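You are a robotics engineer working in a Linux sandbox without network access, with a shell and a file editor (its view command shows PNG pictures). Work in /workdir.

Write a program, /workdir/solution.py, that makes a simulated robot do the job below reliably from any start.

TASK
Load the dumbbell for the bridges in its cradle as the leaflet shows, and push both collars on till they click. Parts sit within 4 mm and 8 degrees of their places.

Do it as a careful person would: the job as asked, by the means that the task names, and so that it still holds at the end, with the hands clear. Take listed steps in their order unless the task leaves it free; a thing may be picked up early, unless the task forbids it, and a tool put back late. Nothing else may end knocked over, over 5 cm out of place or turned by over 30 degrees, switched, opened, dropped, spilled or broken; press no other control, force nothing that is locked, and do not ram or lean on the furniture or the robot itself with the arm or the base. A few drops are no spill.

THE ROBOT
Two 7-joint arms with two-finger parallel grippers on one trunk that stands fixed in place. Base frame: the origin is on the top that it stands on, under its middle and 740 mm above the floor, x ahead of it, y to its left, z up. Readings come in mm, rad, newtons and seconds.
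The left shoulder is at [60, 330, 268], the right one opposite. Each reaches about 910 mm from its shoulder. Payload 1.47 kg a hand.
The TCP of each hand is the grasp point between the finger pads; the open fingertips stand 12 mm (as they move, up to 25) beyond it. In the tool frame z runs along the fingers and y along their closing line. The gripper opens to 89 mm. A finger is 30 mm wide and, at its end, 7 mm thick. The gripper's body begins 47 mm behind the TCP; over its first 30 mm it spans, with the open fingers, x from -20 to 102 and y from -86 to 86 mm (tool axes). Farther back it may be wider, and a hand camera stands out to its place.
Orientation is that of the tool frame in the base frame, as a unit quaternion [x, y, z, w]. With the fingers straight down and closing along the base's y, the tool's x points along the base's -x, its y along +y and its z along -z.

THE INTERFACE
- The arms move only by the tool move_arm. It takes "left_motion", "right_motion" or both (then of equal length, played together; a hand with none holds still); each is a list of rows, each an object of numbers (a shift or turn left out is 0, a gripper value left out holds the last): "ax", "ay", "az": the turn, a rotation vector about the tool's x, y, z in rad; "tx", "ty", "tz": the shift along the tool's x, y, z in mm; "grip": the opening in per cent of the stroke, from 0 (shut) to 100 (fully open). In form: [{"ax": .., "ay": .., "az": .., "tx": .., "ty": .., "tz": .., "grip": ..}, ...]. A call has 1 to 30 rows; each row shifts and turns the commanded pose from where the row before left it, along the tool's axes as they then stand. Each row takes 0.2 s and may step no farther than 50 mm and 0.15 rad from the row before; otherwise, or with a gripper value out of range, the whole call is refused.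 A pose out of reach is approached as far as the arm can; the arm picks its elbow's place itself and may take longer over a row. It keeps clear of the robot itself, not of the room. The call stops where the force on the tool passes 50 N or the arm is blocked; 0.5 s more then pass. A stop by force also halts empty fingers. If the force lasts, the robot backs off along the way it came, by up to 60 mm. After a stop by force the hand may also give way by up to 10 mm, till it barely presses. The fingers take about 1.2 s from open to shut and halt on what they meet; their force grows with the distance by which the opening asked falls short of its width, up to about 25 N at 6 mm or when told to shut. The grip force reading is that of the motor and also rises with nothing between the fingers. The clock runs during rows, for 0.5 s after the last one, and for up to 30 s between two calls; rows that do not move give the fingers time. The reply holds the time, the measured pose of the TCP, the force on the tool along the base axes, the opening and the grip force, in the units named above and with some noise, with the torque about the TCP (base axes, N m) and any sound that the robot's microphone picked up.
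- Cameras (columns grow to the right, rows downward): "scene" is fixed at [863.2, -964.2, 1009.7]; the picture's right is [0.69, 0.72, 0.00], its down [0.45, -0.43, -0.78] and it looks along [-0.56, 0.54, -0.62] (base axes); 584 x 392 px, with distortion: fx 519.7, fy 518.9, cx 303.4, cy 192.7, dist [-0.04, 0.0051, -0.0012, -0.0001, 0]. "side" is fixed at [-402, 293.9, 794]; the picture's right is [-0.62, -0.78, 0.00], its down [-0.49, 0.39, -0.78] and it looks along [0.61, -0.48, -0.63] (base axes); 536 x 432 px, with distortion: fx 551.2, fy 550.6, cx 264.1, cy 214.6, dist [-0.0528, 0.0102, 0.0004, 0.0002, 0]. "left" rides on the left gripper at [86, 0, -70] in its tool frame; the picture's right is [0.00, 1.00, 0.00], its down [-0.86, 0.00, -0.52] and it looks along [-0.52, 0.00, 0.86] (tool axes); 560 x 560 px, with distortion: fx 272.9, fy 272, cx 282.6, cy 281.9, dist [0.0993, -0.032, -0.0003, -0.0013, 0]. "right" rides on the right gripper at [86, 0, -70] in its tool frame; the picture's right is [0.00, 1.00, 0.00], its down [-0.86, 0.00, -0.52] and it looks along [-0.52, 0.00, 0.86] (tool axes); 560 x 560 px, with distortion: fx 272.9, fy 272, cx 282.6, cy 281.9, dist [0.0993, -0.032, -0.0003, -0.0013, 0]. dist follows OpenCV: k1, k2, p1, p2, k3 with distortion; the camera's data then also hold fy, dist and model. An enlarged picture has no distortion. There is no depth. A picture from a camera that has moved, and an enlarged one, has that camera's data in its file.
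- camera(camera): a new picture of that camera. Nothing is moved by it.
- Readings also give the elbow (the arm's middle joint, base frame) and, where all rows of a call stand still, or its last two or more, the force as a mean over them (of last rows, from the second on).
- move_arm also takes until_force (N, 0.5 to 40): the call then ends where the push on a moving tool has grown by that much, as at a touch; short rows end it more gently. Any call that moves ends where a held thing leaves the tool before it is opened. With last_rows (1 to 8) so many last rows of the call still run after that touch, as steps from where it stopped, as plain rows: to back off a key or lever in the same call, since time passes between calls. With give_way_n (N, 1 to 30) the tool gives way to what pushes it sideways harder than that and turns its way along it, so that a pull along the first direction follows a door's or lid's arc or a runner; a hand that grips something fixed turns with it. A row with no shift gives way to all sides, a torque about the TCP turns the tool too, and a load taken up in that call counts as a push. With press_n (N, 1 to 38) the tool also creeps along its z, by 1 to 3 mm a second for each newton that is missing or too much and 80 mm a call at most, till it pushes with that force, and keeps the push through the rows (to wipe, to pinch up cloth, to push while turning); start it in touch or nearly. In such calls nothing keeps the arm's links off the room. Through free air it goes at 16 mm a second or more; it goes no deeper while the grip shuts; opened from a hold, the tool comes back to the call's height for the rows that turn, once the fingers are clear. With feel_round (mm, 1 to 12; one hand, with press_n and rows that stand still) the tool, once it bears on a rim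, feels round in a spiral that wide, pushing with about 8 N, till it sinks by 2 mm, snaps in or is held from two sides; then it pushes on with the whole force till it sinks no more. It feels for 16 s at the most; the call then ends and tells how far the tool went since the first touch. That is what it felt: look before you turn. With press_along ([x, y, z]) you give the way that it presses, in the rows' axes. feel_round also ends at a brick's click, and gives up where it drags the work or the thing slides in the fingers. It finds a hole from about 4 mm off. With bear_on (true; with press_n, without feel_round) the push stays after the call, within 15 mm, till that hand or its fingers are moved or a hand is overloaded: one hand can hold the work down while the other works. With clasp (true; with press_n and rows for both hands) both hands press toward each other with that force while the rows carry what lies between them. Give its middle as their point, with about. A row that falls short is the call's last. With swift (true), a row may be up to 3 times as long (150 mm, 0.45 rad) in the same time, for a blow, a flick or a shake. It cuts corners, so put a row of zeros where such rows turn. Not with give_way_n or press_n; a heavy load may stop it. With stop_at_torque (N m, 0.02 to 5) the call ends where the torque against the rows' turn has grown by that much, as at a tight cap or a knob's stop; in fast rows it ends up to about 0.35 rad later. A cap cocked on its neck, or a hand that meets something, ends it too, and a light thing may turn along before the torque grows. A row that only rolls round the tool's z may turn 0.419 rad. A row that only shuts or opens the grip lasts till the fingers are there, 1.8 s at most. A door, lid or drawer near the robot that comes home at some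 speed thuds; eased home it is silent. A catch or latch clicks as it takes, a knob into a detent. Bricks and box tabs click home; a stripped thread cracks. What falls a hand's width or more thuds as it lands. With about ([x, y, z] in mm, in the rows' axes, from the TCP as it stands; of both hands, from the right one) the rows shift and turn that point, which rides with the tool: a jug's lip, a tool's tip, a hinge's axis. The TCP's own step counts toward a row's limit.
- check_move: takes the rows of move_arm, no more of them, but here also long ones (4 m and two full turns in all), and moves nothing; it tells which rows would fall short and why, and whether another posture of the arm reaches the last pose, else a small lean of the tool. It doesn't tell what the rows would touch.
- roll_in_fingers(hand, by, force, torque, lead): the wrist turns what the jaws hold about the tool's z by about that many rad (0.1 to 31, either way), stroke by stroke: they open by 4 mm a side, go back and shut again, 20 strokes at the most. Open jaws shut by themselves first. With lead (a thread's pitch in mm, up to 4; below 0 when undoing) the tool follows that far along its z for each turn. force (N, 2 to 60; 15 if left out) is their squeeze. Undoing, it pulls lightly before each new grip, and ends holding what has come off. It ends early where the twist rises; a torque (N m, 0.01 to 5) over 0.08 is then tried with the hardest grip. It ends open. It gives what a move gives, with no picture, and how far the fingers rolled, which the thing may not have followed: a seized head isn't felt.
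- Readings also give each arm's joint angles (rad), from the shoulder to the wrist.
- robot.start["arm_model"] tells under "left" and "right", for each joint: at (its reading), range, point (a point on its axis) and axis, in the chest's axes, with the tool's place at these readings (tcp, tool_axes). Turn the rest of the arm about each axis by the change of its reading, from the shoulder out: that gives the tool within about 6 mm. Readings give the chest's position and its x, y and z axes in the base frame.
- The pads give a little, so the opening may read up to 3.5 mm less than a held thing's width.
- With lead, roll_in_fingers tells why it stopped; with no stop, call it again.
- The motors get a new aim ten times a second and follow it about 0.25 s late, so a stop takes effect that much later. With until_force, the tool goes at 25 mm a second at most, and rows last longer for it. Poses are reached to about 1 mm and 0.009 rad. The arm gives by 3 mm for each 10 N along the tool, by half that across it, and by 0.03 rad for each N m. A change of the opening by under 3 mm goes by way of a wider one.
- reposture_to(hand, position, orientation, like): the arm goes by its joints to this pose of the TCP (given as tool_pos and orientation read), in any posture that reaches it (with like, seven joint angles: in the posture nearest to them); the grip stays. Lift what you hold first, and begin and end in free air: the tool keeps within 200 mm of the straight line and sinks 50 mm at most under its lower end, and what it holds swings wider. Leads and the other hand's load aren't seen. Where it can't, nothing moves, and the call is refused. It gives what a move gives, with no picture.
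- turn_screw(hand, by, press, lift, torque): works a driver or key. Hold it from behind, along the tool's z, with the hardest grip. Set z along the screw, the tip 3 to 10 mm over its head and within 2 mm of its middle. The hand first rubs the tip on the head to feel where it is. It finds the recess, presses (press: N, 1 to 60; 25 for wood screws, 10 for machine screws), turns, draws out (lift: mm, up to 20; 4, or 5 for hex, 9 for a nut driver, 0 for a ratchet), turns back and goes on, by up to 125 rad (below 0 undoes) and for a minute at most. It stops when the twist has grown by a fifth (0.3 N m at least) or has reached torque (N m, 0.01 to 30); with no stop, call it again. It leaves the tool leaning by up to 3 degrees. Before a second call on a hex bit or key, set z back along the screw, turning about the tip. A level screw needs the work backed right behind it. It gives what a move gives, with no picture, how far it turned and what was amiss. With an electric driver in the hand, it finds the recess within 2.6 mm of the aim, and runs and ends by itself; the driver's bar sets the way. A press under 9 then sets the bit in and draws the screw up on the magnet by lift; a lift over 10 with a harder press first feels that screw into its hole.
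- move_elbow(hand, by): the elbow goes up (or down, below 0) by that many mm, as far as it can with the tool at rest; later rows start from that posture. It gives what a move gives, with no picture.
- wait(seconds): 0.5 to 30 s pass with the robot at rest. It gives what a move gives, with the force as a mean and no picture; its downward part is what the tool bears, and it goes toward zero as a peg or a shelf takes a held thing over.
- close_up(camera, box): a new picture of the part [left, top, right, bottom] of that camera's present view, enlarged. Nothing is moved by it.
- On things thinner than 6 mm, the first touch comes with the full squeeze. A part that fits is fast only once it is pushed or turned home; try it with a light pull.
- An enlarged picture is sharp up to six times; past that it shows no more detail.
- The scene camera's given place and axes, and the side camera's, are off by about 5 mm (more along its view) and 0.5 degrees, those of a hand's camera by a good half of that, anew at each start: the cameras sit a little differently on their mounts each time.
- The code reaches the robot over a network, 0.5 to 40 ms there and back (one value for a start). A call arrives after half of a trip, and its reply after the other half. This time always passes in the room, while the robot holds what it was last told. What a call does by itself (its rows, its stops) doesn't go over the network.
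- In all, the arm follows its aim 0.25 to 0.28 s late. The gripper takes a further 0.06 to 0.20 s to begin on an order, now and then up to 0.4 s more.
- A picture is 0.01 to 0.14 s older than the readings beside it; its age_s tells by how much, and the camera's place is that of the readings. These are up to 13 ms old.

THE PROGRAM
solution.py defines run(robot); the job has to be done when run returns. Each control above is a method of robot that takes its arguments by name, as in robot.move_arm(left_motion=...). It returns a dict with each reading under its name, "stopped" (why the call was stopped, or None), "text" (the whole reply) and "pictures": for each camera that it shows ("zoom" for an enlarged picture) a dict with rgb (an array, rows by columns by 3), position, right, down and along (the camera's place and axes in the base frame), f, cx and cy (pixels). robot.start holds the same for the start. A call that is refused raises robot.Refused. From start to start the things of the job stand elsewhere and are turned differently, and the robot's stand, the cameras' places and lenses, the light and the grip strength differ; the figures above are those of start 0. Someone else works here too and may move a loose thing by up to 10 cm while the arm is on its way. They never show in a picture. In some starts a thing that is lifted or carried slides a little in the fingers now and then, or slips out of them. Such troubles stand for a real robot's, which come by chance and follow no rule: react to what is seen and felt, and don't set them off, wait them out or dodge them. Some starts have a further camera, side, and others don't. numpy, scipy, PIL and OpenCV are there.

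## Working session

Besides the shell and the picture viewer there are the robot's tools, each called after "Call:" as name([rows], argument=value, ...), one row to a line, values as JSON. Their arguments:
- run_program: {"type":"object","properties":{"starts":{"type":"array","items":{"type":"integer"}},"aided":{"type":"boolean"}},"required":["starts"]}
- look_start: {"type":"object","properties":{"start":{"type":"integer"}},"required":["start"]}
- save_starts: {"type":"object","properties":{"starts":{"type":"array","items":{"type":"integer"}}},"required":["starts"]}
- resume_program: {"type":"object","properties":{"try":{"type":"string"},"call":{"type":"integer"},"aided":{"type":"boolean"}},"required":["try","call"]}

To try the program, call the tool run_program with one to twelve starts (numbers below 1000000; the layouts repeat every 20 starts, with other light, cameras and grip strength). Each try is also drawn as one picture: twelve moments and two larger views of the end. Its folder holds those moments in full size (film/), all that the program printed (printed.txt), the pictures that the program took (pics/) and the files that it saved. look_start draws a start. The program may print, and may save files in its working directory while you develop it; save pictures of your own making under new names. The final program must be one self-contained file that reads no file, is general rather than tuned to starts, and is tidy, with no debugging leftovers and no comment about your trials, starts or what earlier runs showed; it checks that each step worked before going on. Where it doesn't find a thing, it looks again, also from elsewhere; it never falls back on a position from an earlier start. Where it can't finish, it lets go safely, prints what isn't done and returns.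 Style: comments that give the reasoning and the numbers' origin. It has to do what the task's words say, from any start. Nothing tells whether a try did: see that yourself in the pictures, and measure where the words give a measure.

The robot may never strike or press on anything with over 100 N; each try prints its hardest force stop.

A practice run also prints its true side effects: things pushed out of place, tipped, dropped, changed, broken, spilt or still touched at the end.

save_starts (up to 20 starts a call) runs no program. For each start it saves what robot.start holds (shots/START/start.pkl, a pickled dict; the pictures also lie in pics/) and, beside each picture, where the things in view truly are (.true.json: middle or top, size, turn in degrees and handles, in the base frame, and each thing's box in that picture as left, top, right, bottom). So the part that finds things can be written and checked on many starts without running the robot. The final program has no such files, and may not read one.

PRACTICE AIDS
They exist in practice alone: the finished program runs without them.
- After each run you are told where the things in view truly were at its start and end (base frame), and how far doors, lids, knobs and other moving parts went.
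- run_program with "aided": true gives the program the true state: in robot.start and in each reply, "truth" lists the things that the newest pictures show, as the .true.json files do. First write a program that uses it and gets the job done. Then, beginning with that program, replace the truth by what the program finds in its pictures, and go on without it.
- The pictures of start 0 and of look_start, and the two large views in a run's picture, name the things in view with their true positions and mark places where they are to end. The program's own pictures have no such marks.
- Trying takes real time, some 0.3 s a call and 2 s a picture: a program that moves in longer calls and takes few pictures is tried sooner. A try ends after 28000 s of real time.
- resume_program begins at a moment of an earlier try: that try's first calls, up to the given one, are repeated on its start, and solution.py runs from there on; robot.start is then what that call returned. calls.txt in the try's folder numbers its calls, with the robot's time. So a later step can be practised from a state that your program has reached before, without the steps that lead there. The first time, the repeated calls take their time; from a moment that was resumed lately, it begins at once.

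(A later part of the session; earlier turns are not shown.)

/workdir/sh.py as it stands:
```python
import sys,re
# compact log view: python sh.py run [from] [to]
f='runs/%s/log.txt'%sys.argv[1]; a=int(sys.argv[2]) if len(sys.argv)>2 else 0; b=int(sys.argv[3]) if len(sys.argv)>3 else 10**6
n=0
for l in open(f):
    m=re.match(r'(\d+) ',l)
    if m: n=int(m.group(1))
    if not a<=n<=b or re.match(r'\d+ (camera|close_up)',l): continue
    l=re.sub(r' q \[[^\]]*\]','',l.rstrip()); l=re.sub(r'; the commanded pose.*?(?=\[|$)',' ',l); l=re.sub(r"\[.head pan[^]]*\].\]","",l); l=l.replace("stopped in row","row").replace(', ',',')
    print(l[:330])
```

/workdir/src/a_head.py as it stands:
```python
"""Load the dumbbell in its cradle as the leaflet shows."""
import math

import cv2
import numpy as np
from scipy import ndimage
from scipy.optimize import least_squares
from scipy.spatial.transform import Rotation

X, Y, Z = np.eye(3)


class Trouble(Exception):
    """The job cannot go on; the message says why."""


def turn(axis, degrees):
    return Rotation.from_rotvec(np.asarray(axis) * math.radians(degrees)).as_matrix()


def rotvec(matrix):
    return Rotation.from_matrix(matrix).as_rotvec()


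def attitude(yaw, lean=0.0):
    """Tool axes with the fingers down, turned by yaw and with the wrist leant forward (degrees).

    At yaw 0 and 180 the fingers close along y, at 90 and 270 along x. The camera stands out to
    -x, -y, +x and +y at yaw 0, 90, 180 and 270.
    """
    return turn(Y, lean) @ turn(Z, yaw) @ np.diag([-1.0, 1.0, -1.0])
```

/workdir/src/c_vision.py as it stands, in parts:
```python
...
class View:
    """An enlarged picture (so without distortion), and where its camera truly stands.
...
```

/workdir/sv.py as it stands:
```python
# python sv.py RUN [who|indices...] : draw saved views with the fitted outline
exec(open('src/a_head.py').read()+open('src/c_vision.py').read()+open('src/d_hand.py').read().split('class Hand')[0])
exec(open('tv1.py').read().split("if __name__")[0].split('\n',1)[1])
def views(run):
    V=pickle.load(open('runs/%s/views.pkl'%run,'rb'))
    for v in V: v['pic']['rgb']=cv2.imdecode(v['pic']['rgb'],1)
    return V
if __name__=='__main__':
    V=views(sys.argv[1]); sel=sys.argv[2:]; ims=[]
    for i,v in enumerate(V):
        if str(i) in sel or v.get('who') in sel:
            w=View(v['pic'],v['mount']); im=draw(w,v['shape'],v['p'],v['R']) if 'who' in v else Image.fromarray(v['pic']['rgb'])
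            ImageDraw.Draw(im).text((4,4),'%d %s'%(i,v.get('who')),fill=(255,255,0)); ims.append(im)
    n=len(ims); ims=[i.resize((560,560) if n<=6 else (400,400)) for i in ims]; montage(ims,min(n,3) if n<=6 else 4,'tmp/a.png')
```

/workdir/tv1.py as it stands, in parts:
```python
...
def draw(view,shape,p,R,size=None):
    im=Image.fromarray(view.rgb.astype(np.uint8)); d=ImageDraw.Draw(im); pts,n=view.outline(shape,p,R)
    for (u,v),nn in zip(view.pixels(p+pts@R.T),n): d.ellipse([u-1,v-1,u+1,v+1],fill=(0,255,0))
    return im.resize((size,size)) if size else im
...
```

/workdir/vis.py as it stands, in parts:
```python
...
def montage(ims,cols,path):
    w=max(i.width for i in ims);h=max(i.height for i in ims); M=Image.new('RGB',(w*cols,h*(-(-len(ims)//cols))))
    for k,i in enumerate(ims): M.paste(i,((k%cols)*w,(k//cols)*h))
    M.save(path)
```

Call:
run_program(starts=[0,2,4,5,6,7,8,9,10,11,12,13], aided=true)

```text
start 0: the program ran to its end; ended at 506 s after 366 calls; force stops 0; side effects: none; picture: runs/015_start0/film.png
truly, at the start (base frame, mm): dumbbell bar middle [228.0, -86.0, 20.0], turned 168.0 degrees; large weight plate middle [248.0, 86.0, 53.0], turned 180.0 degrees; large weight plate middle [248.0, 132.0, 53.0], turned 180.0 degrees; small weight plate middle [247.0, 178.0, 43.0], turned 180.0 degrees; large weight plate middle [247.0, -286.0, 53.0], turned 180.0 degrees; large weight plate middle [247.0, -332.0, 53.0], turned 180.0 degrees; small weight plate middle [243.0, -378.0, 43.0], turned 0.0 degrees; lock collar middle [243.0, 224.0, 37.0], turned 180.0 degrees; lock collar middle [243.0, -424.0, 37.0], turned 0.0 degrees; leaflet middle [419.0, -132.0, 133.0], turned -89.0 degrees; leaflet middle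 [671.0, -100.0, 133.0], turned 90.0 degrees
truly, at the end (base frame, mm): dumbbell bar middle [124.0, -100.0, 62.0], turned -180.0 degrees; large weight plate middle [124.0, -29.0, 60.0], turned 180.0 degrees; large weight plate middle [124.0, -18.0, 60.0], turned 180.0 degrees; small weight plate middle [124.0, -8.0, 60.0], turned 180.0 degrees; large weight plate middle [124.0, -170.0, 61.0], turned -179.0 degrees; large weight plate middle [124.0, -181.0, 61.0], turned -179.0 degrees; small weight plate middle [124.0, -191.0, 60.0], turned -179.0 degrees; lock collar middle [243.0, 224.0, 37.0], turned 180.0 degrees; lock collar middle [189.0, -194.0, 10.0], turned -53.0 degrees; leaflet middle [419.0, -132.0, 133.0], turned -89.0 degrees
right hand: it slipped out of the fingers; trying again
right hand: it slipped out of the fingers; trying again
right hand: the collar does not stand where it seemed to; trying again
right hand: the collar does not stand where it seemed to; trying again
right hand: the collar does not stand where it seemed to; trying again
Not done: no success in 4 attempts
calls 366 maxW 379

start 2: the program ran to its end; ended at 165 s after 110 calls; force stops 0; side effects: none; picture: runs/015_start2/film.png
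truly, at the start (base frame, mm): dumbbell bar middle [241.0, -37.0, 20.0], turned -168.0 degrees; large weight plate middle [248.0, 136.0, 53.0], turned 180.0 degrees; large weight plate middle [248.0, 182.0, 53.0], turned -180.0 degrees; small weight plate middle [247.0, 228.0, 43.0], turned 180.0 degrees; large weight plate middle [248.0, -236.0, 53.0], turned 180.0 degrees; large weight plate middle [248.0, -282.0, 53.0], turned 180.0 degrees; small weight plate middle [243.0, -328.0, 43.0], turned 0.0 degrees; lock collar middle [243.0, 274.0, 37.0], turned 180.0 degrees; lock collar middle [243.0, -374.0, 37.0], turned 0.0 degrees; leaflet middle [416.0, -50.0, 133.0], turned -90.0 degrees; leaflet middle [671.0, -50.0, 133.0], turned 90.0 degrees
truly, at the end (base frame, mm): dumbbell bar middle [242.0, -36.0, 20.0], turned -168.0 degrees; large weight plate middle [248.0, 136.0, 53.0], turned 180.0 degrees; large weight plate middle [248.0, 182.0, 53.0], turned -180.0 degrees; small weight plate middle [247.0, 228.0, 43.0], turned 180.0 degrees; large weight plate middle [248.0, -236.0, 53.0], turned 180.0 degrees; large weight plate middle [248.0, -282.0, 53.0], turned 180.0 degrees; small weight plate middle [243.0, -328.0, 43.0], turned 0.0 degrees; lock collar middle [243.0, 274.0, 37.0], turned 180.0 degrees; lock collar middle [243.0, -374.0, 37.0], turned 0.0 degrees; leaflet middle [416.0, -50.0, 133.0], turned -90.0 degrees; leaflet middle [671.0, -50.0, 133.0], turned 90.0 degrees
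left hand: the handle is not gripped in its middle; trying again
left hand: the handle is not gripped in its middle; trying again
left hand: the handle is not gripped in its middle; trying again
left hand: the handle is not gripped in its middle; trying again
Not done: no success in 4 attempts
calls 110 maxW 371

start 4: the program ran to its end; ended at 161 s after 106 calls; force stops 0; side effects: none; picture: runs/015_start4/film.png
truly, at the start (base frame, mm): dumbbell bar middle [272.0, 7.0, 20.0], turned -175.0 degrees; large weight plate middle [248.0, 186.0, 53.0], turned 180.0 degrees; large weight plate middle [248.0, 232.0, 53.0], turned -180.0 degrees; small weight plate middle [247.0, 278.0, 43.0], turned 180.0 degrees; large weight plate middle [248.0, -186.0, 53.0], turned 180.0 degrees; large weight plate middle [248.0, -232.0, 53.0], turned 180.0 degrees; small weight plate middle [243.0, -278.0, 43.0], turned 0.0 degrees; lock collar middle [243.0, 324.0, 37.0], turned 180.0 degrees; lock collar middle [243.0, -324.0, 37.0], turned 0.0 degrees; leaflet middle [416.0, 0.0, 133.0], turned -90.0 degrees; leaflet middle [671.0, 0.0, 133.0], turned 90.0 degrees
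truly, at the end (base frame, mm): dumbbell bar middle [274.0, 7.0, 20.0], turned -175.0 degrees; large weight plate middle [248.0, 186.0, 53.0], turned 180.0 degrees; large weight plate middle [248.0, 232.0, 53.0], turned -180.0 degrees; small weight plate middle [247.0, 278.0, 43.0], turned 180.0 degrees; large weight plate middle [248.0, -186.0, 53.0], turned 180.0 degrees; large weight plate middle [248.0, -232.0, 53.0], turned 180.0 degrees; small weight plate middle [243.0, -278.0, 43.0], turned 0.0 degrees; lock collar middle [243.0, 324.0, 37.0], turned 180.0 degrees; lock collar middle [243.0, -324.0, 37.0], turned 0.0 degrees; leaflet middle [416.0, 0.0, 133.0], turned -90.0 degrees; leaflet middle [671.0, 0.0, 133.0], turned 90.0 degrees
left hand: the handle is not gripped in its middle; trying again
left hand: the handle is not gripped in its middle; trying again
left hand: the handle is not gripped in its middle; trying again
left hand: the handle is not gripped in its middle; trying again
Not done: no success in 4 attempts
calls 106 maxW 385

start 5: the program ran to its end; ended at 156 s after 101 calls; force stops 0; side effects: none; picture: runs/015_start5/film.png
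truly, at the start (base frame, mm): dumbbell bar middle [221.0, -78.0, 20.0], turned -173.0 degrees; large weight plate middle [248.0, 136.0, 53.0], turned 180.0 degrees; large weight plate middle [248.0, 182.0, 53.0], turned 180.0 degrees; small weight plate middle [247.0, 228.0, 43.0], turned 180.0 degrees; large weight plate middle [247.0, -236.0, 53.0], turned 180.0 degrees; large weight plate middle [247.0, -282.0, 53.0], turned 180.0 degrees; small weight plate middle [243.0, -328.0, 43.0], turned 0.0 degrees; lock collar middle [243.0, 274.0, 37.0], turned 180.0 degrees; lock collar middle [243.0, -374.0, 37.0], turned 0.0 degrees; leaflet middle [416.0, -50.0, 133.0], turned -90.0 degrees; leaflet middle [671.0, -50.0, 133.0], turned 90.0 degrees
truly, at the end (base frame, mm): dumbbell bar middle [224.0, -78.0, 20.0], turned -173.0 degrees; large weight plate middle [248.0, 136.0, 53.0], turned 180.0 degrees; large weight plate middle [248.0, 182.0, 53.0], turned 180.0 degrees; small weight plate middle [247.0, 228.0, 43.0], turned 180.0 degrees; large weight plate middle [247.0, -236.0, 53.0], turned 180.0 degrees; large weight plate middle [247.0, -282.0, 53.0], turned 180.0 degrees; small weight plate middle [243.0, -328.0, 43.0], turned 0.0 degrees; lock collar middle [243.0, 274.0, 37.0], turned 180.0 degrees; lock collar middle [243.0, -374.0, 37.0], turned 0.0 degrees; leaflet middle [416.0, -50.0, 133.0], turned -90.0 degrees
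left hand: the handle is not gripped in its middle; trying again
left hand: the handle is not gripped in its middle; trying again
left hand: the handle is not gripped in its middle; trying again
left hand: the handle is not gripped in its middle; trying again
Not done: no success in 4 attempts
calls 101 maxW 372

start 6: the program ran to its end; ended at 156 s after 102 calls; force stops 0; side effects: none; picture: runs/015_start6/film.png
truly, at the start (base frame, mm): dumbbell bar middle [252.0, -77.0, 20.0], turned -180.0 degrees; large weight plate middle [248.0, 136.0, 53.0], turned 180.0 degrees; large weight plate middle [248.0, 182.0, 53.0], turned -180.0 degrees; small weight plate middle [247.0, 228.0, 43.0], turned 180.0 degrees; large weight plate middle [248.0, -236.0, 53.0], turned 180.0 degrees; large weight plate middle [248.0, -282.0, 53.0], turned 180.0 degrees; small weight plate middle [243.0, -328.0, 43.0], turned 0.0 degrees; lock collar middle [243.0, 274.0, 37.0], turned 180.0 degrees; lock collar middle [243.0, -374.0, 37.0], turned 0.0 degrees; leaflet middle [416.0, -50.0, 133.0], turned -90.0 degrees; leaflet middle [671.0, -50.0, 133.0], turned 90.0 degrees
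truly, at the end (base frame, mm): dumbbell bar middle [252.0, -77.0, 20.0], turned 180.0 degrees; large weight plate middle [248.0, 136.0, 53.0], turned 180.0 degrees; large weight plate middle [248.0, 182.0, 53.0], turned -180.0 degrees; small weight plate middle [247.0, 228.0, 43.0], turned 180.0 degrees; large weight plate middle [248.0, -236.0, 53.0], turned 180.0 degrees; large weight plate middle [248.0, -282.0, 53.0], turned 180.0 degrees; small weight plate middle [243.0, -328.0, 43.0], turned 0.0 degrees; lock collar middle [243.0, 274.0, 37.0], turned 180.0 degrees; lock collar middle [243.0, -374.0, 37.0], turned 0.0 degrees; leaflet middle [416.0, -50.0, 133.0], turned -90.0 degrees; leaflet middle [671.0, -50.0, 133.0], turned 90.0 degrees
left hand: the handle is not gripped in its middle; trying again
left hand: the handle is not gripped in its middle; trying again
left hand: the handle is not gripped in its middle; trying again
left hand: the handle is not gripped in its middle; trying again
Not done: no success in 4 attempts
calls 102 maxW 371

start 7: the program ran to its end; ended at 155 s after 102 calls; force stops 0; side effects: none; picture: runs/015_start7/film.png
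truly, at the start (base frame, mm): dumbbell bar middle [229.0, -65.0, 20.0], turned -178.0 degrees; large weight plate middle [248.0, 136.0, 53.0], turned 180.0 degrees; large weight plate middle [248.0, 182.0, 53.0], turned -180.0 degrees; small weight plate middle [247.0, 228.0, 43.0], turned 180.0 degrees; large weight plate middle [248.0, -236.0, 53.0], turned 180.0 degrees; large weight plate middle [248.0, -282.0, 53.0], turned 180.0 degrees; small weight plate middle [243.0, -328.0, 43.0], turned 0.0 degrees; lock collar middle [243.0, 274.0, 37.0], turned 180.0 degrees; lock collar middle [243.0, -374.0, 37.0], turned 0.0 degrees; leaflet middle [415.0, -67.0, 133.0], turned -89.0 degrees
truly, at the end (base frame, mm): dumbbell bar middle [229.0, -64.0, 20.0], turned -180.0 degrees; large weight plate middle [248.0, 136.0, 53.0], turned 180.0 degrees; large weight plate middle [248.0, 182.0, 53.0], turned -180.0 degrees; small weight plate middle [247.0, 228.0, 43.0], turned 180.0 degrees; large weight plate middle [248.0, -236.0, 53.0], turned 180.0 degrees; large weight plate middle [248.0, -282.0, 53.0], turned 180.0 degrees; small weight plate middle [243.0, -328.0, 43.0], turned 0.0 degrees; lock collar middle [243.0, 274.0, 37.0], turned 180.0 degrees; lock collar middle [243.0, -374.0, 37.0], turned 0.0 degrees; leaflet middle [415.0, -67.0, 133.0], turned -89.0 degrees
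left hand: the handle is not gripped in its middle; trying again
left hand: the handle is not gripped in its middle; trying again
left hand: the handle is not gripped in its middle; trying again
left hand: the handle is not gripped in its middle; trying again
Not done: no success in 4 attempts
calls 102 maxW 371

start 8: the program ran to its end; ended at 469 s after 318 calls; force stops 0; side effects: none; picture: runs/015_start8/film.png
truly, at the start (base frame, mm): dumbbell bar middle [268.0, -14.0, 20.0], turned -176.0 degrees; large weight plate middle [248.0, 186.0, 53.0], turned 180.0 degrees; large weight plate middle [248.0, 232.0, 53.0], turned 180.0 degrees; small weight plate middle [247.0, 278.0, 43.0], turned 180.0 degrees; large weight plate middle [248.0, -186.0, 53.0], turned 180.0 degrees; large weight plate middle [247.0, -232.0, 53.0], turned 180.0 degrees; small weight plate middle [243.0, -278.0, 43.0], turned 0.0 degrees; lock collar middle [243.0, 324.0, 37.0], turned 180.0 degrees; lock collar middle [243.0, -324.0, 37.0], turned 0.0 degrees; leaflet middle [416.0, 18.0, 133.0], turned -91.0 degrees
truly, at the end (base frame, mm): dumbbell bar middle [125.0, -1.0, 62.0], turned 180.0 degrees; large weight plate middle [126.0, 70.0, 60.0], turned 180.0 degrees; large weight plate middle [126.0, 81.0, 60.0], turned 180.0 degrees; small weight plate middle [126.0, 91.0, 60.0], turned 180.0 degrees; large weight plate middle [124.0, -71.0, 60.0], turned 180.0 degrees; large weight plate middle [124.0, -82.0, 60.0], turned 180.0 degrees; small weight plate middle [124.0, -92.0, 61.0], turned 179.0 degrees; lock collar middle [126.0, 107.0, 62.0], turned 0.0 degrees; lock collar middle [124.0, -109.0, 62.0], turned 180.0 degrees;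 leaflet middle [416.0, 18.0, 133.0], turned -91.0 degrees
calls 318 maxW 404

start 9: the program ran to its end; ended at 566 s after 395 calls; force stops 0; side effects: none; picture: runs/015_start9/film.png
truly, at the start (base frame, mm): dumbbell bar middle [236.0, -44.0, 20.0], turned 176.0 degrees; large weight plate middle [248.0, 136.0, 53.0], turned 180.0 degrees; large weight plate middle [248.0, 182.0, 53.0], turned -180.0 degrees; small weight plate middle [247.0, 228.0, 43.0], turned 180.0 degrees; large weight plate middle [248.0, -236.0, 53.0], turned 180.0 degrees; large weight plate middle [248.0, -282.0, 53.0], turned 180.0 degrees; small weight plate middle [243.0, -328.0, 43.0], turned 0.0 degrees; lock collar middle [243.0, 274.0, 37.0], turned 180.0 degrees; lock collar middle [243.0, -374.0, 37.0], turned 0.0 degrees; leaflet middle [413.0, -34.0, 133.0], turned -91.0 degrees; leaflet middle [671.0, -50.0, 133.0], turned 90.0 degrees
truly, at the end (base frame, mm): dumbbell bar middle [125.0, -51.0, 62.0], turned -180.0 degrees; large weight plate middle [125.0, 20.0, 60.0], turned 180.0 degrees; large weight plate middle [125.0, 31.0, 60.0], turned 180.0 degrees; small weight plate middle [125.0, 41.0, 60.0], turned 180.0 degrees; large weight plate middle [125.0, -121.0, 60.0], turned -180.0 degrees; large weight plate middle [125.0, -132.0, 60.0], turned -180.0 degrees; small weight plate middle [125.0, -142.0, 61.0], turned -180.0 degrees; lock collar middle [125.0, 57.0, 62.0], turned 0.0 degrees; lock collar middle [125.0, -159.0, 62.0], turned -180.0 degrees; leaflet middle [413.0, -34.0, 133.0], turned -91.0 degrees
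left hand: the handle is not gripped in its middle; trying again
left hand: the handle is not gripped in its middle; trying again
left hand: the handle is not gripped in its middle; trying again
calls 395 maxW 371

start 10: the program ran to its end; ended at 151 s after 98 calls; force stops 0; side effects: none; picture: runs/015_start10/film.png
truly, at the start (base frame, mm): dumbbell bar middle [256.0, -48.0, 20.0], turned -178.0 degrees; large weight plate middle [248.0, 136.0, 53.0], turned 180.0 degrees; large weight plate middle [248.0, 182.0, 53.0], turned 180.0 degrees; small weight plate middle [247.0, 228.0, 43.0], turned 180.0 degrees; large weight plate middle [247.0, -236.0, 53.0], turned 180.0 degrees; large weight plate middle [247.0, -282.0, 53.0], turned 180.0 degrees; small weight plate middle [243.0, -328.0, 43.0], turned 0.0 degrees; lock collar middle [243.0, 274.0, 37.0], turned 180.0 degrees; lock collar middle [243.0, -374.0, 37.0], turned 0.0 degrees; leaflet middle [419.0, -69.0, 133.0], turned -90.0 degrees
truly, at the end (base frame, mm): dumbbell bar middle [203.0, -63.0, 20.0], turned -177.0 degrees; large weight plate middle [248.0, 136.0, 53.0], turned 180.0 degrees; large weight plate middle [248.0, 182.0, 53.0], turned 180.0 degrees; small weight plate middle [247.0, 228.0, 43.0], turned 180.0 degrees; large weight plate middle [247.0, -236.0, 53.0], turned 180.0 degrees; large weight plate middle [247.0, -282.0, 53.0], turned 180.0 degrees; small weight plate middle [243.0, -328.0, 43.0], turned 0.0 degrees; lock collar middle [243.0, 274.0, 37.0], turned 180.0 degrees; lock collar middle [243.0, -374.0, 37.0], turned 0.0 degrees; leaflet middle [419.0, -69.0, 133.0], turned -90.0 degrees
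left hand: the fingers met something beside the bar; trying again
left hand: the handle is not gripped in its middle; trying again
left hand: the handle is not gripped in its middle; trying again
left hand: the handle is not gripped in its middle; trying again
Not done: no success in 4 attempts
calls 98 maxW 370

start 11: the program ran to its end; ended at 157 s after 102 calls; force stops 0; side effects: none; picture: runs/015_start11/film.png
truly, at the start (base frame, mm): dumbbell bar middle [234.0, 34.0, 20.0], turned -164.0 degrees; large weight plate middle [248.0, 186.0, 53.0], turned 180.0 degrees; large weight plate middle [248.0, 232.0, 53.0], turned -180.0 degrees; small weight plate middle [247.0, 278.0, 43.0], turned 180.0 degrees; large weight plate middle [248.0, -186.0, 53.0], turned 180.0 degrees; large weight plate middle [248.0, -232.0, 53.0], turned 180.0 degrees; small weight plate middle [243.0, -278.0, 43.0], turned 0.0 degrees; lock collar middle [243.0, 324.0, 37.0], turned 180.0 degrees; lock collar middle [243.0, -324.0, 37.0], turned 0.0 degrees; leaflet middle [416.0, 0.0, 133.0], turned -90.0 degrees
truly, at the end (base frame, mm): dumbbell bar middle [232.0, 34.0, 20.0], turned -161.0 degrees; large weight plate middle [248.0, 186.0, 53.0], turned 180.0 degrees; large weight plate middle [248.0, 232.0, 53.0], turned -180.0 degrees; small weight plate middle [247.0, 278.0, 43.0], turned 180.0 degrees; large weight plate middle [248.0, -186.0, 53.0], turned 180.0 degrees; large weight plate middle [248.0, -232.0, 53.0], turned 180.0 degrees; small weight plate middle [243.0, -278.0, 43.0], turned 0.0 degrees; lock collar middle [243.0, 324.0, 37.0], turned 180.0 degrees; lock collar middle [243.0, -324.0, 37.0], turned 0.0 degrees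; leaflet middle [416.0, 0.0, 133.0], turned -90.0 degrees
left hand: the handle is not gripped in its middle; trying again
left hand: the handle is not gripped in its middle; trying again
left hand: the handle is not gripped in its middle; trying again
left hand: the handle is not gripped in its middle; trying again
Not done: no success in 4 attempts
calls 102 maxW 406

start 12: the program ran to its end; ended at 499 s after 345 calls; force stops 0; side effects: none; picture: runs/015_start12/film.png
truly, at the start (base frame, mm): dumbbell bar middle [264.0, -43.0, 20.0], turned 172.0 degrees; large weight plate middle [248.0, 136.0, 53.0], turned 180.0 degrees; large weight plate middle [248.0, 182.0, 53.0], turned 180.0 degrees; small weight plate middle [247.0, 228.0, 43.0], turned 180.0 degrees; large weight plate middle [247.0, -236.0, 53.0], turned 180.0 degrees; large weight plate middle [247.0, -282.0, 53.0], turned 180.0 degrees; small weight plate middle [243.0, -328.0, 43.0], turned 0.0 degrees; lock collar middle [243.0, 274.0, 37.0], turned 180.0 degrees; lock collar middle [243.0, -374.0, 37.0], turned 0.0 degrees; leaflet middle [416.0, -50.0, 133.0], turned -90.0 degrees; leaflet middle [671.0, -50.0, 133.0], turned 90.0 degrees
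truly, at the end (base frame, mm): dumbbell bar middle [125.0, -48.0, 62.0], turned 180.0 degrees; large weight plate middle [125.0, 22.0, 60.0], turned 180.0 degrees; large weight plate middle [126.0, 33.0, 60.0], turned 180.0 degrees; small weight plate middle [125.0, 43.0, 60.0], turned 180.0 degrees; large weight plate middle [124.0, -119.0, 60.0], turned 180.0 degrees; large weight plate middle [124.0, -130.0, 60.0], turned 180.0 degrees; small weight plate middle [124.0, -140.0, 61.0], turned 180.0 degrees; lock collar middle [126.0, 59.0, 62.0], turned 0.0 degrees; lock collar middle [124.0, -156.0, 62.0], turned 180.0 degrees; leaflet middle [416.0, -50.0, 133.0], turned -90.0 degrees
calls 345 maxW 371

start 13: the program ran to its end; ended at 152 s after 98 calls; force stops 0; side effects: none; picture: runs/015_start13/film.png
truly, at the start (base frame, mm): dumbbell bar middle [227.0, -24.0, 20.0], turned -180.0 degrees; large weight plate middle [248.0, 136.0, 53.0], turned 180.0 degrees; large weight plate middle [248.0, 182.0, 53.0], turned -180.0 degrees; small weight plate middle [247.0, 228.0, 43.0], turned 180.0 degrees; large weight plate middle [248.0, -236.0, 53.0], turned 180.0 degrees; large weight plate middle [248.0, -282.0, 53.0], turned 180.0 degrees; small weight plate middle [243.0, -328.0, 43.0], turned 0.0 degrees; lock collar middle [243.0, 274.0, 37.0], turned 180.0 degrees; lock collar middle [243.0, -374.0, 37.0], turned 0.0 degrees; leaflet middle [414.0, -35.0, 133.0], turned -91.0 degrees; leaflet middle [671.0, -50.0, 133.0], turned 90.0 degrees
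truly, at the end (base frame, mm): dumbbell bar middle [243.0, -50.0, 20.0], turned -180.0 degrees; large weight plate middle [248.0, 136.0, 53.0], turned 180.0 degrees; large weight plate middle [248.0, 182.0, 53.0], turned -180.0 degrees; small weight plate middle [247.0, 228.0, 43.0], turned 180.0 degrees; large weight plate middle [248.0, -236.0, 53.0], turned 180.0 degrees; large weight plate middle [248.0, -282.0, 53.0], turned 180.0 degrees; small weight plate middle [243.0, -328.0, 43.0], turned 0.0 degrees; lock collar middle [243.0, 274.0, 37.0], turned 180.0 degrees; lock collar middle [243.0, -374.0, 37.0], turned 0.0 degrees; leaflet middle [414.0, -35.0, 133.0], turned -91.0 degrees; leaflet middle [671.0, -50.0, 133.0], turned 90.0 degrees
left hand: the fingers met something beside the bar; trying again
left hand: the handle is not gripped in its middle; trying again
left hand: the handle is not gripped in its middle; trying again
left hand: the handle is not gripped in its middle; trying again
Not done: no success in 4 attempts
calls 98 maxW 372
```

```bash
cd /workdir; for s in 0 2 8 9; do grep BARHELD runs/015_start$s/log.txt | cut -c1-150 | head -3; done; python sh.py 015_start10 40 56 | cut -c1-170; echo; python sh.py 015_start13 41 50 | cut -c1-170; echo; grep -n "left the tool" runs/015_start0/log.txt | cut -c1-60; python sh.py 015_start0 270 330 | cut -c1-190 | grep -v repo | head -70
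```

```text
    BARHELD [-0.71 -0.    7.9 ] [3.5 0.  7.9] [225.68 -90.41  20.5 ] [[227.0, -86.0, 20.0]]
    BARHELD [-0.71 -0.    7.9 ] [4.62 0.   7.9 ] [ 124.22 -104.59  101.7 ] [[124.0, -99.0, 102.0]]
    BARHELD [4.62 0.   7.9 ] [4.46 0.   7.9 ] [124.42 -97.12 104.4 ] [[124.0, -92.0, 104.0]]
    BARHELD [-0.81 -0.    7.7 ] [7.19 0.   7.7 ] [242.78 -44.83  20.49] [[241.0, -37.0, 20.0]]
    BARHELD [-1.43 -0.    7.21] [6.82 0.   7.21] [242.18 -45.26  20.49] [[240.0, -37.0, 20.0]]
    BARHELD [ 0.39 -0.    7.3 ] [8.76 0.   7.3 ] [243.01 -45.07  20.5 ] [[241.0, -36.0, 20.0]]
    BARHELD [-0.58 -0.    8.8 ] [4.92 0.   8.8 ] [267.9  -20.31  20.4 ] [[268.0, -14.0, 20.0]]
    BARHELD [-0.58 -0.    8.8 ] [9.33 0.   8.8 ] [124.65  -9.81 102.81] [[125.0, 1.0, 103.0]]
    BARHELD [-0.14 -0.    7.9 ] [7.36 0.   7.9 ] [235.13 -51.82  20.49] [[236.0, -44.0, 20.0]]
    BARHELD [-0.75 -0.    8.9 ] [6.75 0.   8.9 ] [234.54 -51.63  20.5 ] [[235.0, -44.0, 20.0]]
    BARHELD [ 0.45 -0.    9.2 ] [7.95 0.   9.2 ] [234.02 -51.62  20.49] [[235.0, -44.0, 20.0]]
40 66s repo l [248.7,-48.3,240.2] F [0.9,0.0,0.1] M [0.02,-0.02,0.01] w 52.1 W362
      changed [('leaflet',671,-50,133,90,0)]
41 69s repo l [257.0,-47.3,150.6] F [0.3,0.1,0.4] M [-0.02,0.02,0.0] w 52.1 W332
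42 70s wait l [257.1,-47.3,150.6] F [-0.5,-0.3,0.6] M [0.02,0.0,0.0] w 52.1 W332
    FIT find_bar v8 [256.34 -48.48  20.5 ] moved [-0.97 -1.12  0.  ] rot [0.   0.   2.44] share 0.87 [('dumbbell',[256.0,-48.0,20.0])]
      changed [('dumbbell',205,-63,20,-177,90)]
44 72s move l [255.4,-50.9,72.0] F [0.5,-0.9,-0.6] M [0.04,-0.04,-0.01] w 52.1 W289
45 72s move l [256.8,-48.1,70.5] F [-0.1,0.1,-0.1] M [-0.02,-0.02,0.01] w 52.1 W290
46 74s move l [256.4,-49.4,43.9] F [0.3,0.3,0.4] M [0.0,-0.01,0.01] w 52.1 W273 row 6 (left hand): UNTIL 
      changed [('dumbbell',204,-63,21,3,90)]
47 75s move l [256.9,-48.6,44.5] F [1.6,-0.9,0.8] M [-0.01,0.01,0.04] w 61.4 W274
      changed [('dumbbell',204,-62,20,-177,90)]
48 77s move l [256.8,-46.6,134.9] F [-0.1,0.3,0.2] M [0.02,-0.01,0.0] w 61.9 W326
49 78s move l [256.9,-46.6,134.8] F [-0.4,0.2,-0.3] M [0.01,0.0,-0.01] w 52.0 W326
50 80s repo l [248.1,-49.0,232.4] F [-0.6,0.4,0.1] M [-0.01,0.03,-0.02] w 52.0 W361
51 82s repo l [239.3,-49.8,330.2] F [-0.6,-0.7,-0.5] M [-0.05,0.02,-0.01] w 52.0 W370
52 83s wait l [239.4,-49.8,330.0] F [0.2,-0.3,0.2] M [0.03,0.03,0.0] w 52.0 W369
    FIT find_bar v9 [205.35 -61.6   20.5 ] moved [-2.46  0.44  0.  ] rot [0.   0.   3.48] share 0.82 [('dumbbell',[204.0,-62.0,20.0])]
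54 90s repo l [222.4,-56.1,240.6] F [0.5,-0.1,-0.7] M [0.03,-0.01,-0.02] w 52.0 W359
55 91s repo l [204.4,-61.9,150.0] F [-0.4,0.4,-0.1] M [-0.02,-0.01,-0.05] w 52.0 W327
56 92s wait l [205.6,-61.8,150.8] F [0.0,-0.2,-0.1] M [-0.01,0.03,0.04] w 52.0 W327

41 70s repo l [228.5,-23.3,150.6] F [-0.3,0.3,-0.2] M [-0.01,0.0,0.06] w 52.0 W356
42 71s wait l [228.5,-23.2,150.6] F [0.0,0.2,-0.6] M [-0.01,-0.02,0.01] w 52.0 W356
    FIT find_bar v8 [227.4  -24.37  20.5 ] moved [-1.11 -1.32  0.  ] rot [0.   0.   0.28] share 0.85 [('dumbbell',[227.0,-24.0,20.0])]
      changed [('dumbbell',243,-50,20,-180,90)]
44 73s move l [228.1,-24.0,69.9] F [-0.2,-0.6,-0.8] M [0.02,0.0,0.04] w 52.0 W310
45 74s move l [227.1,-24.8,71.2] F [-0.6,0.8,0.4] M [0.02,0.0,-0.01] w 52.0 W311
46 74s move l [227.1,-24.7,71.1] F [-0.6,-0.5,-0.6] M [0.01,0.0,-0.02] w 52.0 W311
      changed [('dumbbell',242,-50,20,-180,90)]
47 76s move l [228.2,-25.0,49.8] F [1.6,-0.6,-0.2] M [-0.03,-0.03,0.01] w 52.0 W297 row 5 (left hand): UNTIL 
      changed [('dumbbell',243,-50,20,-180,90)]
48 77s move l [228.1,-24.9,49.7] F [0.0,0.1,0.6] M [0.03,0.01,0.03] w 61.7 W297
49 79s move l [227.2,-25.1,140.7] F [-0.5,-0.4,0.2] M [0.01,0.02,0.02] w 61.7 W349
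50 80s move l [227.1,-25.1,140.6] F [0.3,-0.4,-0.1] M [0.0,0.0,0.03] w 51.9 W349

446:331 457s move r [181.0, -254.6, 75.8] F [0.7, -0.2, -0.4
270 369s move l [148.0,10.8,162.7] F [0.7,0.2,-0.1] M [-0.01,-0.03,-0.02] w 16.6 W339
272 373s move l [166.3,39.1,151.4] F [-0.1,0.2,0.1] M [0.0,-0.02,0.01] w 34.2 W373
273 374s move l [144.4,40.4,103.5] F [-0.4,0.3,-0.4] M [-0.01,0.0,0.03] w 34.2 W357
274 375s move l [145.5,39.4,105.9] F [0.5,0.1,0.8] M [0.01,0.03,0.01] w 34.2 W358
275 377s move l [129.5,38.6,75.6] F [-0.8,-0.6,-0.1] M [-0.02,-0.02,0.0] w 34.2 W342
      changed [('small',124,-9,60,180,90)]
276 380s move l [130.7,11.1,75.8] F [0.8,1.3,0.5] M [-0.03,-0.05,0.01] w 34.2 W326 row 14 (left hand): UNTIL 
277 382s move l [131.0,19.6,76.0] F [0.5,0.3,-0.1] M [-0.04,0.0,-0.01] w 34.2 W331
278 383s move l [168.2,18.8,157.9] F [-0.2,-0.8,0.0] M [-0.01,0.0,0.02] w 34.2 W364
281 389s move r [299.0,-350.3,259.6] F [0.6,-0.4,0.0] M [-0.02,0.02,0.02] w 29.8 W346
283 391s wait r [299.0,-350.3,259.6] F [0.0,0.4,-1.2] M [0.04,-0.05,0.0] w 29.8 W346
286 394s wait r [260.1,-379.4,160.5] F [-0.4,0.4,-0.4] M [-0.01,0.0,0.0] w 29.8 W347
    FIT find_part v36 [ 243.49 -378.54   43.2 ] moved [-1.02  1.05  0.2 ] rot [ 0.11 -0.    0.08] share 1.00 [('small',[243.0,-378.0,43.0])]
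288 395s move r [252.0,-379.4,126.1] F [-0.1,-0.5,0.7] M [0.02,0.01,-0.01] w 29.8 W347
289 395s move r [251.2,-378.6,126.3] F [0.1,-0.1,-0.1] M [-0.01,-0.03,-0.03] w 29.8 W346
290 397s move r [243.9,-378.8,87.9] F [-0.1,-0.2,0.3] M [-0.02,0.04,-0.02] w 29.8 W347
291 399s move r [244.0,-378.8,87.8] F [-0.1,0.6,-1.1] M [0.02,0.03,0.02] w 8.9 W347
      changed [('small',242,-379,75,10,91)]
292 400s move r [243.4,-379.4,120.0] F [-0.4,0.1,-3.5] M [0.01,-0.02,0.0] w 8.9 W347
      changed [('small',242,-247,76,9,90)]
293 403s move r [243.2,-247.7,120.4] F [-0.1,0.1,-2.3] M [0.0,-0.01,-0.01] w 8.9 W347
      changed [('small',123,-245,62,178,91)]
294 406s move r [139.8,-245.8,104.1] F [0.3,0.1,-2.1] M [-0.01,-0.02,-0.01] w 8.9 W347
      changed [('small',125,-245,62,178,91)]
295 407s wait r [141.1,-245.7,104.3] F [-0.3,0.4,-2.7] M [0.0,-0.03,-0.01] w 8.9 W347
    FIT part_in_hand v37 [ 125.87 -245.48   63.53] moved [1.79 0.23 1.17] rot [ 0.5  -0.   -0.66] share 0.84 [('small',[125.0,-245.0,62.0])]
      changed [('small',124,-241,61,178,91)]
297 408s move r [140.0,-241.3,103.4] F [-0.1,-0.7,-2.7] M [0.03,-0.03,0.0] w 8.9 W347
298 408s move r [139.8,-241.3,102.6] F [-0.7,0.3,-2.3] M [0.03,-0.03,0.03] w 8.9 W347
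299 410s wait r [139.8,-241.3,102.6] F [0.8,-0.4,-2.1] M [0.01,-0.02,0.0] w 8.9 W347
      changed [('small',124,-211,61,178,91)]
300 412s move r [140.3,-211.2,102.6] F [2.6,-0.1,0.0] M [-0.03,-0.09,0.0] w 8.9 W347
301 414s wait r [140.3,-211.2,102.6] F [1.2,-0.4,0.7] M [0.0,-0.1,-0.02] w 8.9 W347
302 415s move r [140.1,-211.2,101.6] F [-0.1,-0.1,0.6] M [0.02,-0.02,0.01] w 16.8 W347
303 416s move r [171.0,-211.3,152.0] F [-0.2,-0.5,-0.3] M [0.02,-0.04,0.02] w 16.8 W347
305 420s move r [192.1,-240.2,134.2] F [-0.3,-0.8,-0.5] M [0.01,0.0,0.0] w 34.0 W347
306 421s move r [158.7,-239.5,96.4] F [0.1,0.8,-0.2] M [-0.01,-0.02,-0.03] w 34.0 W347
307 422s move r [157.8,-240.9,97.7] F [0.8,-0.6,-0.7] M [-0.02,0.01,0.04] w 34.0 W347
308 423s move r [157.1,-239.8,97.5] F [0.4,-0.1,0.3] M [0.03,0.03,0.03] w 34.0 W347
309 423s move r [157.9,-239.9,97.5] F [-0.6,0.9,0.1] M [-0.03,-0.01,0.01] w 34.0 W347
310 425s move r [133.8,-240.2,71.9] F [0.2,0.7,0.1] M [0.0,0.02,-0.01] w 34.0 W347
      changed [('large',124,-29,60,180,90),('large',124,-18,60,180,90),('small',124,-8,60,180,90),('large',124,-170,61,-179,90),('large',124,-181,61,-179,90),('small',124,-191,60,-179,90)]
311 429s move r [133.4,-211.7,71.8] F [-0.7,-0.3,0.2] M [0.0,-0.02,-0.03] w 34.0 W347 row 14 (right hand): UNTIL 
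312 430s move r [134.2,-220.7,71.9] F [-0.2,-0.2,0.1] M [-0.01,-0.02,0.01] w 34.0 W347
313 432s move r [196.4,-219.6,137.3] F [0.3,-0.3,-0.7] M [-0.03,-0.01,0.01] w 34.0 W347
316 437s move r [299.4,-350.3,260.1] F [0.4,-0.1,0.5] M [-0.01,0.0,0.01] w 56.3 W347
318 439s wait r [299.4,-350.3,260.2] F [0.1,0.6,0.3] M [-0.01,0.0,0.01] w 56.3 W347
322 444s wait r [253.0,-429.7,127.1] F [-0.5,-0.6,0.3] M [-0.01,-0.03,-0.01] w 56.3 W347
    FIT find_part v39 [ 242.71 -424.22   35.9 ] moved [-0.93  1.71 -1.1 ] rot [ 2.29 -0.   -0.03] share 0.82 [('lock',[243.0,-424.0,37.0])]
324 445s move r [248.2,-427.6,91.2] F [-0.5,-0.8,0.3] M [-0.01,0.02,-0.01] w 56.3 W347
325 446s move r [248.0,-427.5,91.2] F [0.8,1.2,0.0] M [-0.01,-0.04,0.02] w 56.3 W347
326 446s move r [248.7,-428.3,91.2] F [-0.1,0.1,0.1] M [0.01,0.02,-0.01] w 56.3 W347
327 448s move r [245.2,-427.9,52.0] F [0.4,-0.2,-0.5] M [0.02,0.01,0.01] w 56.3 W347
      changed [('lock',244,-424,37,0,90)]
328 450s move r [245.3,-428.1,52.2] F [0.4,-0.1,0.3] M [-0.02,-0.03,-0.02] w 42.9 W347
      changed [('lock',243,-425,65,0,90)]
329 452s move r [245.1,-429.3,80.1] F [-0.5,-0.1,-0.6] M [0.01,0.02,0.02] w 42.9 W347
      changed [('lock',224,-252,65,-179,90)]
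330 455s move r [227.7,-255.9,79.9] F [0.0,-0.1,0.4] M [-0.01,0.0,0.02] w 42.9 W347
      changed [('lock',189,-194,10,-53,0)]
```

```bash
cd /workdir; python sh.py 015_start0 331 350 | cut -c1-330 | grep -v repo | head -30; python - <<'E'
exec(open('sv.py').read().split("if __name__=='__main__':\n    V=")[0])
ims=[]
for s,idx in((2,[9]),(8,[9,10]),(0,[9,10,40,41,42])):
    V=views('015_start%d'%s)
    for i in idx:
        v=V[i]; w=View(v['pic'],v['mount']); im=draw(w,v['shape'],v['p'],v['R']) if 'who' in v else Image.fromarray(v['pic']['rgb']); ims.append(im.resize((400,400)))
montage(ims,4,'tmp/a.png')
E
```

```text
331 457s move r [181.0,-254.6,75.8] F [0.7,-0.2,-0.4] M [-0.01,-0.03,0.01] w 0.0 W347 row 7 (right hand): the held thing left the tool 
332 458s move r [181.0,-254.6,75.8] F [0.4,-0.3,0.3] M [0.01,-0.03,-0.03] w 30.0 W347
333 460s move r [224.9,-255.2,154.6] F [0.1,0.2,-1.1] M [-0.02,0.0,-0.02] w 30.0 W347
334 461s move r [225.0,-255.3,154.6] F [-0.4,-1.1,0.1] M [-0.01,-0.01,0.0] w 56.1 W347
337 466s wait r [299.4,-350.1,260.3] F [0.6,-0.5,-0.3] M [0.0,0.0,0.0] w 56.1 W347
341 472s wait r [216.7,-210.8,127.5] F [-0.7,-0.2,0.6] M [0.0,0.02,-0.02] w 56.1 W347
    FIT find_part v41 [ 190.19 -201.27   19.04] moved [-17.06   5.71 -17.96] rot [-6.09  0.    9.88] share 0.27 [('lock',[189.0,-194.0,10.0])]
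343 473s move r [216.7,-210.8,127.4] F [-0.2,-0.2,-0.1] M [0.01,0.0,0.0] w 65.9 W347
344 475s move r [227.1,-211.9,216.7] F [0.4,0.7,-0.1] M [0.0,0.01,-0.02] w 65.9 W347
345 476s move r [227.0,-212.0,216.5] F [0.3,-0.6,-0.2] M [-0.01,0.0,0.0] w 55.6 W347
348 482s wait r [299.7,-349.9,259.7] F [0.2,-0.3,0.4] M [0.03,0.0,0.0] w 55.6 W347
```

View /workdir/tmp/a.png

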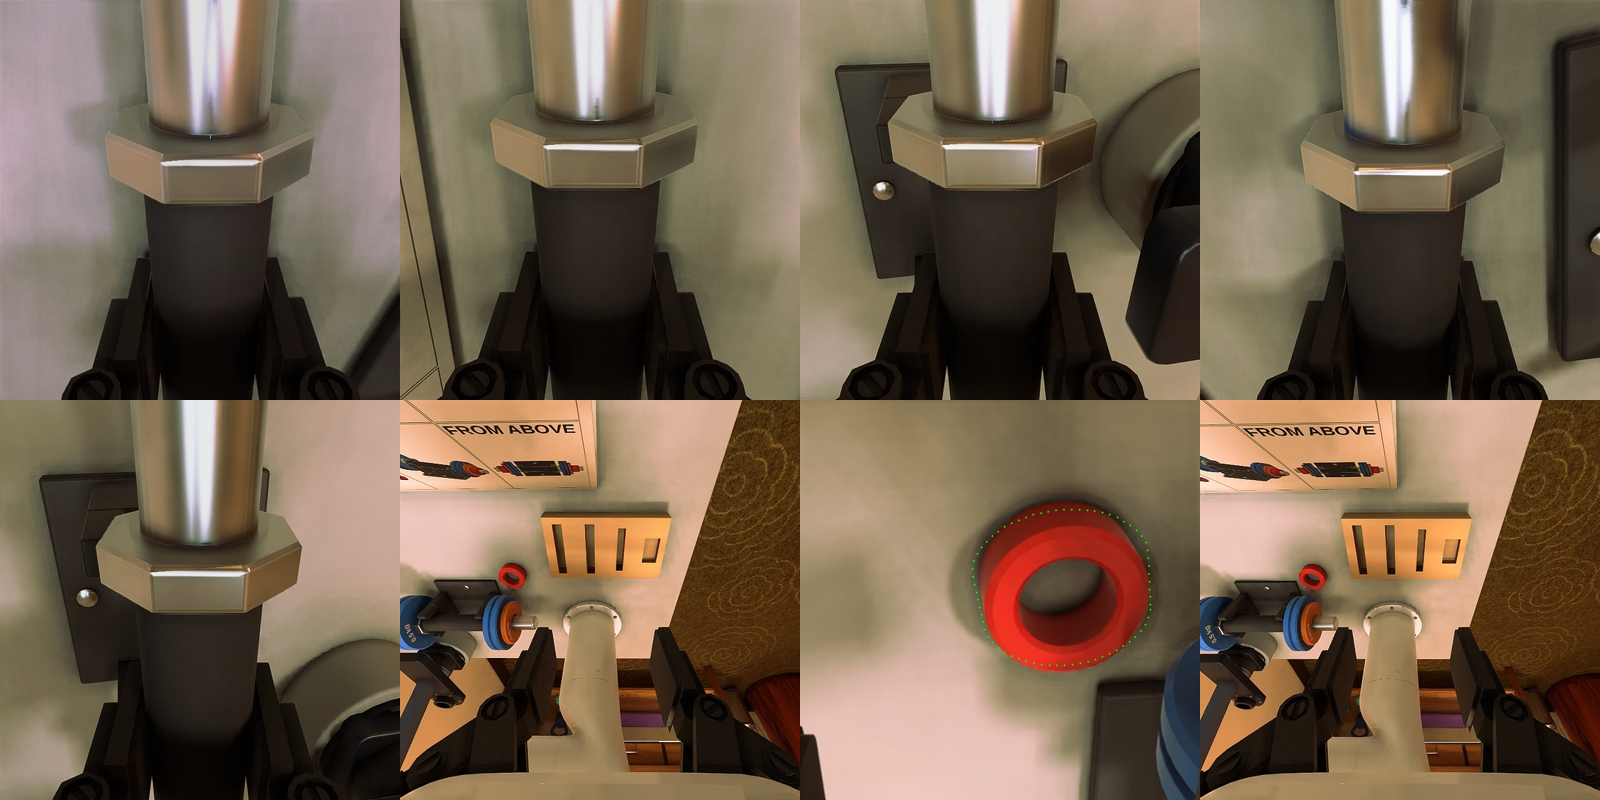

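```bash
cd /workdir; for s in 0 8 9 12; do echo == $s; grep "FIT part_in_hand" runs/015_start$s/log.txt | sed 's/.*moved//' | cut -c1-70 | tr '\n' ';'; echo; done; python sh.py 015_start0 0 280 | grep -n " w 0\.[0-9]\| w [1-7]\.[0-9] " | head -3;  python sh.py 015_start0 0 280 | grep -B14 -A6 -m1 " w 0\.[0-9]\| w [1-7]\.[0-9] " | cut -c1-200; grep -n -i "slip\|slid" runs/015_start0/calls.txt runs/015_start0/printed.txt | head
```

```text
== 0
 [ 0.52 -0.18  0.74] rot [-0.42  0.    0.31] share 0.93 [('large', [12; [ 0.91 -0.67 -0.05] rot [-0.1   0.    0.22] share 0.96 [('large', [12; [ 0.52 -0.53 -0.24] rot [ 0.28 -0.    0.07] share 0.93 [('large', [12; [0.54 0.33 0.28] rot [ 0.2  -0.    0.07] share 0.93 [('large', [126.0; [0.57 0.73 0.98] rot [ 0.3 -0.  -0.2] share 0.85 [('small', [123.0, 4; [1.79 0.23 1.17] rot [ 0.5  -0.   -0.66] share 0.84 [('small', [125.0;
== 8
 [ 0.6  -0.4   0.38] rot [-0.34 -0.    0.45] share 0.94 [('large', [12; [-0.11 -0.19  0.83] rot [ 0.38  0.   -0.32] share 0.91 [('large', [12; [ 0.42 -0.2   0.39] rot [ 0.4   0.   -0.14] share 0.91 [('large', [12; [0.68 0.19 0.49] rot [-0.12 -0.    0.01] share 0.93 [('large', [125.0; [-0.64 -0.06 -4.79] rot [ 0.08  0.   -0.3 ] share 0.87 [('small', [12; [-1.1  -0.31 -5.09] rot [ 0.27  0.   -0.45] share 0.86 [('small', [12; [-0.2   1.94 -1.15] rot [-2.52 -0.    1.71] share 0.68 [('lock', [126; [-1.26 -1.6  -0.41] rot [ 2.37  0.   -0.87] share 0.72 [('lock', [125;
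== 9
 [ 0.11 -0.38  0.81] rot [ 0.03 -0.    0.66] share 0.94 [('large', [12; [ 0.52 -0.19  1.08] rot [-0.43  0.    0.9 ] share 0.95 [('large', [12; [ 0.46 -0.35  0.29] rot [-0.44  0.    1.21] share 0.97 [('large', [12; [-0.87 -0.58  0.57] rot [-0.18  0.    0.98] share 0.93 [('large', [12; [-0.85  0.37  0.04] rot [ 0.68 -0.   -0.16] share 0.86 [('small', [12; [ 0.51 -0.02  0.94] rot [ 0.02 -0.   -0.2 ] share 0.77 [('small', [12; [ 0.22  2.1  -1.25] rot [-2.16  0.    2.08] share 0.68 [('lock', [126; [-0.   -2.04 -0.49] rot [ 2.51 -0.   -1.12] share 0.64 [('lock', [124;
== 12
 [ 0.27 -0.07  0.39] rot [0.03 0.   0.17] share 0.92 [('large', [126.0; [ 0.53 -0.35  0.16] rot [0.32 0.   0.11] share 0.94 [('large', [124.0; [ 0.51 -0.18  0.29] rot [0.19 0.   0.45] share 0.93 [('large', [125.0; [-0.04 -0.12  0.63] rot [-0.16 -0.    0.53] share 0.95 [('large', [12; [ 0.77 -0.03  1.81] rot [-0.58 -0.    0.33] share 0.85 [('small', [12; [0.02 0.49 0.07] rot [ 0.27  0.   -0.32] share 0.83 [('small', [122.0; [ 0.1   0.84 -0.12] rot [-1.46 -0.    1.02] share 0.63 [('lock', [124; [-0.36 -2.01  0.32] rot [ 2.8  0.  -0.6] share 0.69 [('lock', [124.0,;
174:142 191s move r [247.0,-286.0,128.9] F [-0.8,0.0,-0.1] M [-0.02,-0.04,-0.02] w 6.2 W346
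128 176s repo l [299.3,150.5,260.3] F [-0.1,0.5,-0.1] M [-0.01,0.01,-0.01] w 33.9 W346
129 178s move r [297.0,-348.5,260.5] F [0.8,0.4,-0.3] M [0.03,-0.02,-0.01] w 29.9 W346
130 179s repo r [299.2,-350.3,260.1] F [0.5,-0.8,-0.5] M [0.03,0.02,0.01] w 29.9 W346
131 180s wait r [299.3,-350.5,260.2] F [-0.4,0.1,0.0] M [0.02,-0.02,0.0] w 29.9 W346
133 181s repo r [263.2,-279.9,169.7] F [-0.3,-0.1,-0.2] M [-0.01,0.0,0.01] w 29.9 W346
134 183s wait r [263.5,-280.1,170.2] F [0.0,-0.5,-0.2] M [0.01,0.03,-0.01] w 29.9 W346
    FIT find_part v20 [ 247.5  -287.13   52.86] moved [-0.21 -7.12 -0.14] rot [-0.35  0.    0.23] share 0.94 [('large',[247.0,-286.0,53.0])]
136 184s repo r [263.2,-287.1,170.3] F [0.9,0.2,-0.5] M [0.01,-0.02,-0.01] w 29.9 W346
137 185s wait r [263.1,-286.8,170.3] F [0.8,0.2,0.3] M [0.0,0.01,0.01] w 29.9 W346
    FIT find_part v21 [ 247.59 -286.48   52.8 ] moved [ 0.09  0.65 -0.06] rot [ 0.1  -0.    0.05] share 1.00 [('large',[247.0,-286.0,53.0])]
139 186s move r [255.7,-286.9,135.5] F [-0.3,0.2,0.3] M [0.02,0.02,-0.02] w 29.9 W346
140 188s move r [247.5,-285.4,96.7] F [0.0,0.3,0.5] M [-0.04,0.02,0.02] w 29.9 W346
141 190s move r [247.6,-285.3,96.8] F [0.8,-0.2,-0.4] M [-0.01,-0.01,-0.06] w 10.8 W346
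      changed [('large',247,-287,53,179,90)]
142 191s move r [247.0,-286.0,128.9] F [-0.8,0.0,-0.1] M [-0.02,-0.04,-0.02] w 6.2 W346
143 192s move r [247.0,-285.9,128.8] F [0.7,0.1,0.5] M [-0.01,-0.03,-0.01] w 29.8 W346
144 194s move r [264.9,-286.3,216.5] F [0.3,-0.1,0.4] M [-0.04,0.0,0.04] w 29.8 W346
145 195s move r [264.9,-286.0,216.5] F [0.1,0.7,0.1] M [-0.01,0.0,-0.01] w 29.8 W346
146 196s repo r [299.3,-350.8,260.3] F [-0.3,0.4,-0.2] M [0.03,-0.01,0.02] w 29.8 W346
147 197s wait r [299.2,-350.3,260.0] F [-0.5,0.8,0.3] M [-0.02,-0.04,0.0] w 29.8 W346
149 198s repo r [263.8,-280.2,170.2] F [-0.4,-0.8,0.8] M [-0.03,0.01,0.0] w 29.8 W346
runs/015_start0/printed.txt:1:right hand: it slipped out of the fingers; trying again
runs/015_start0/printed.txt:2:right hand: it slipped out of the fingers; trying againException ignored on flushing sys.stdout:
BrokenPipeError: [Errno 32] Broken pipe
```

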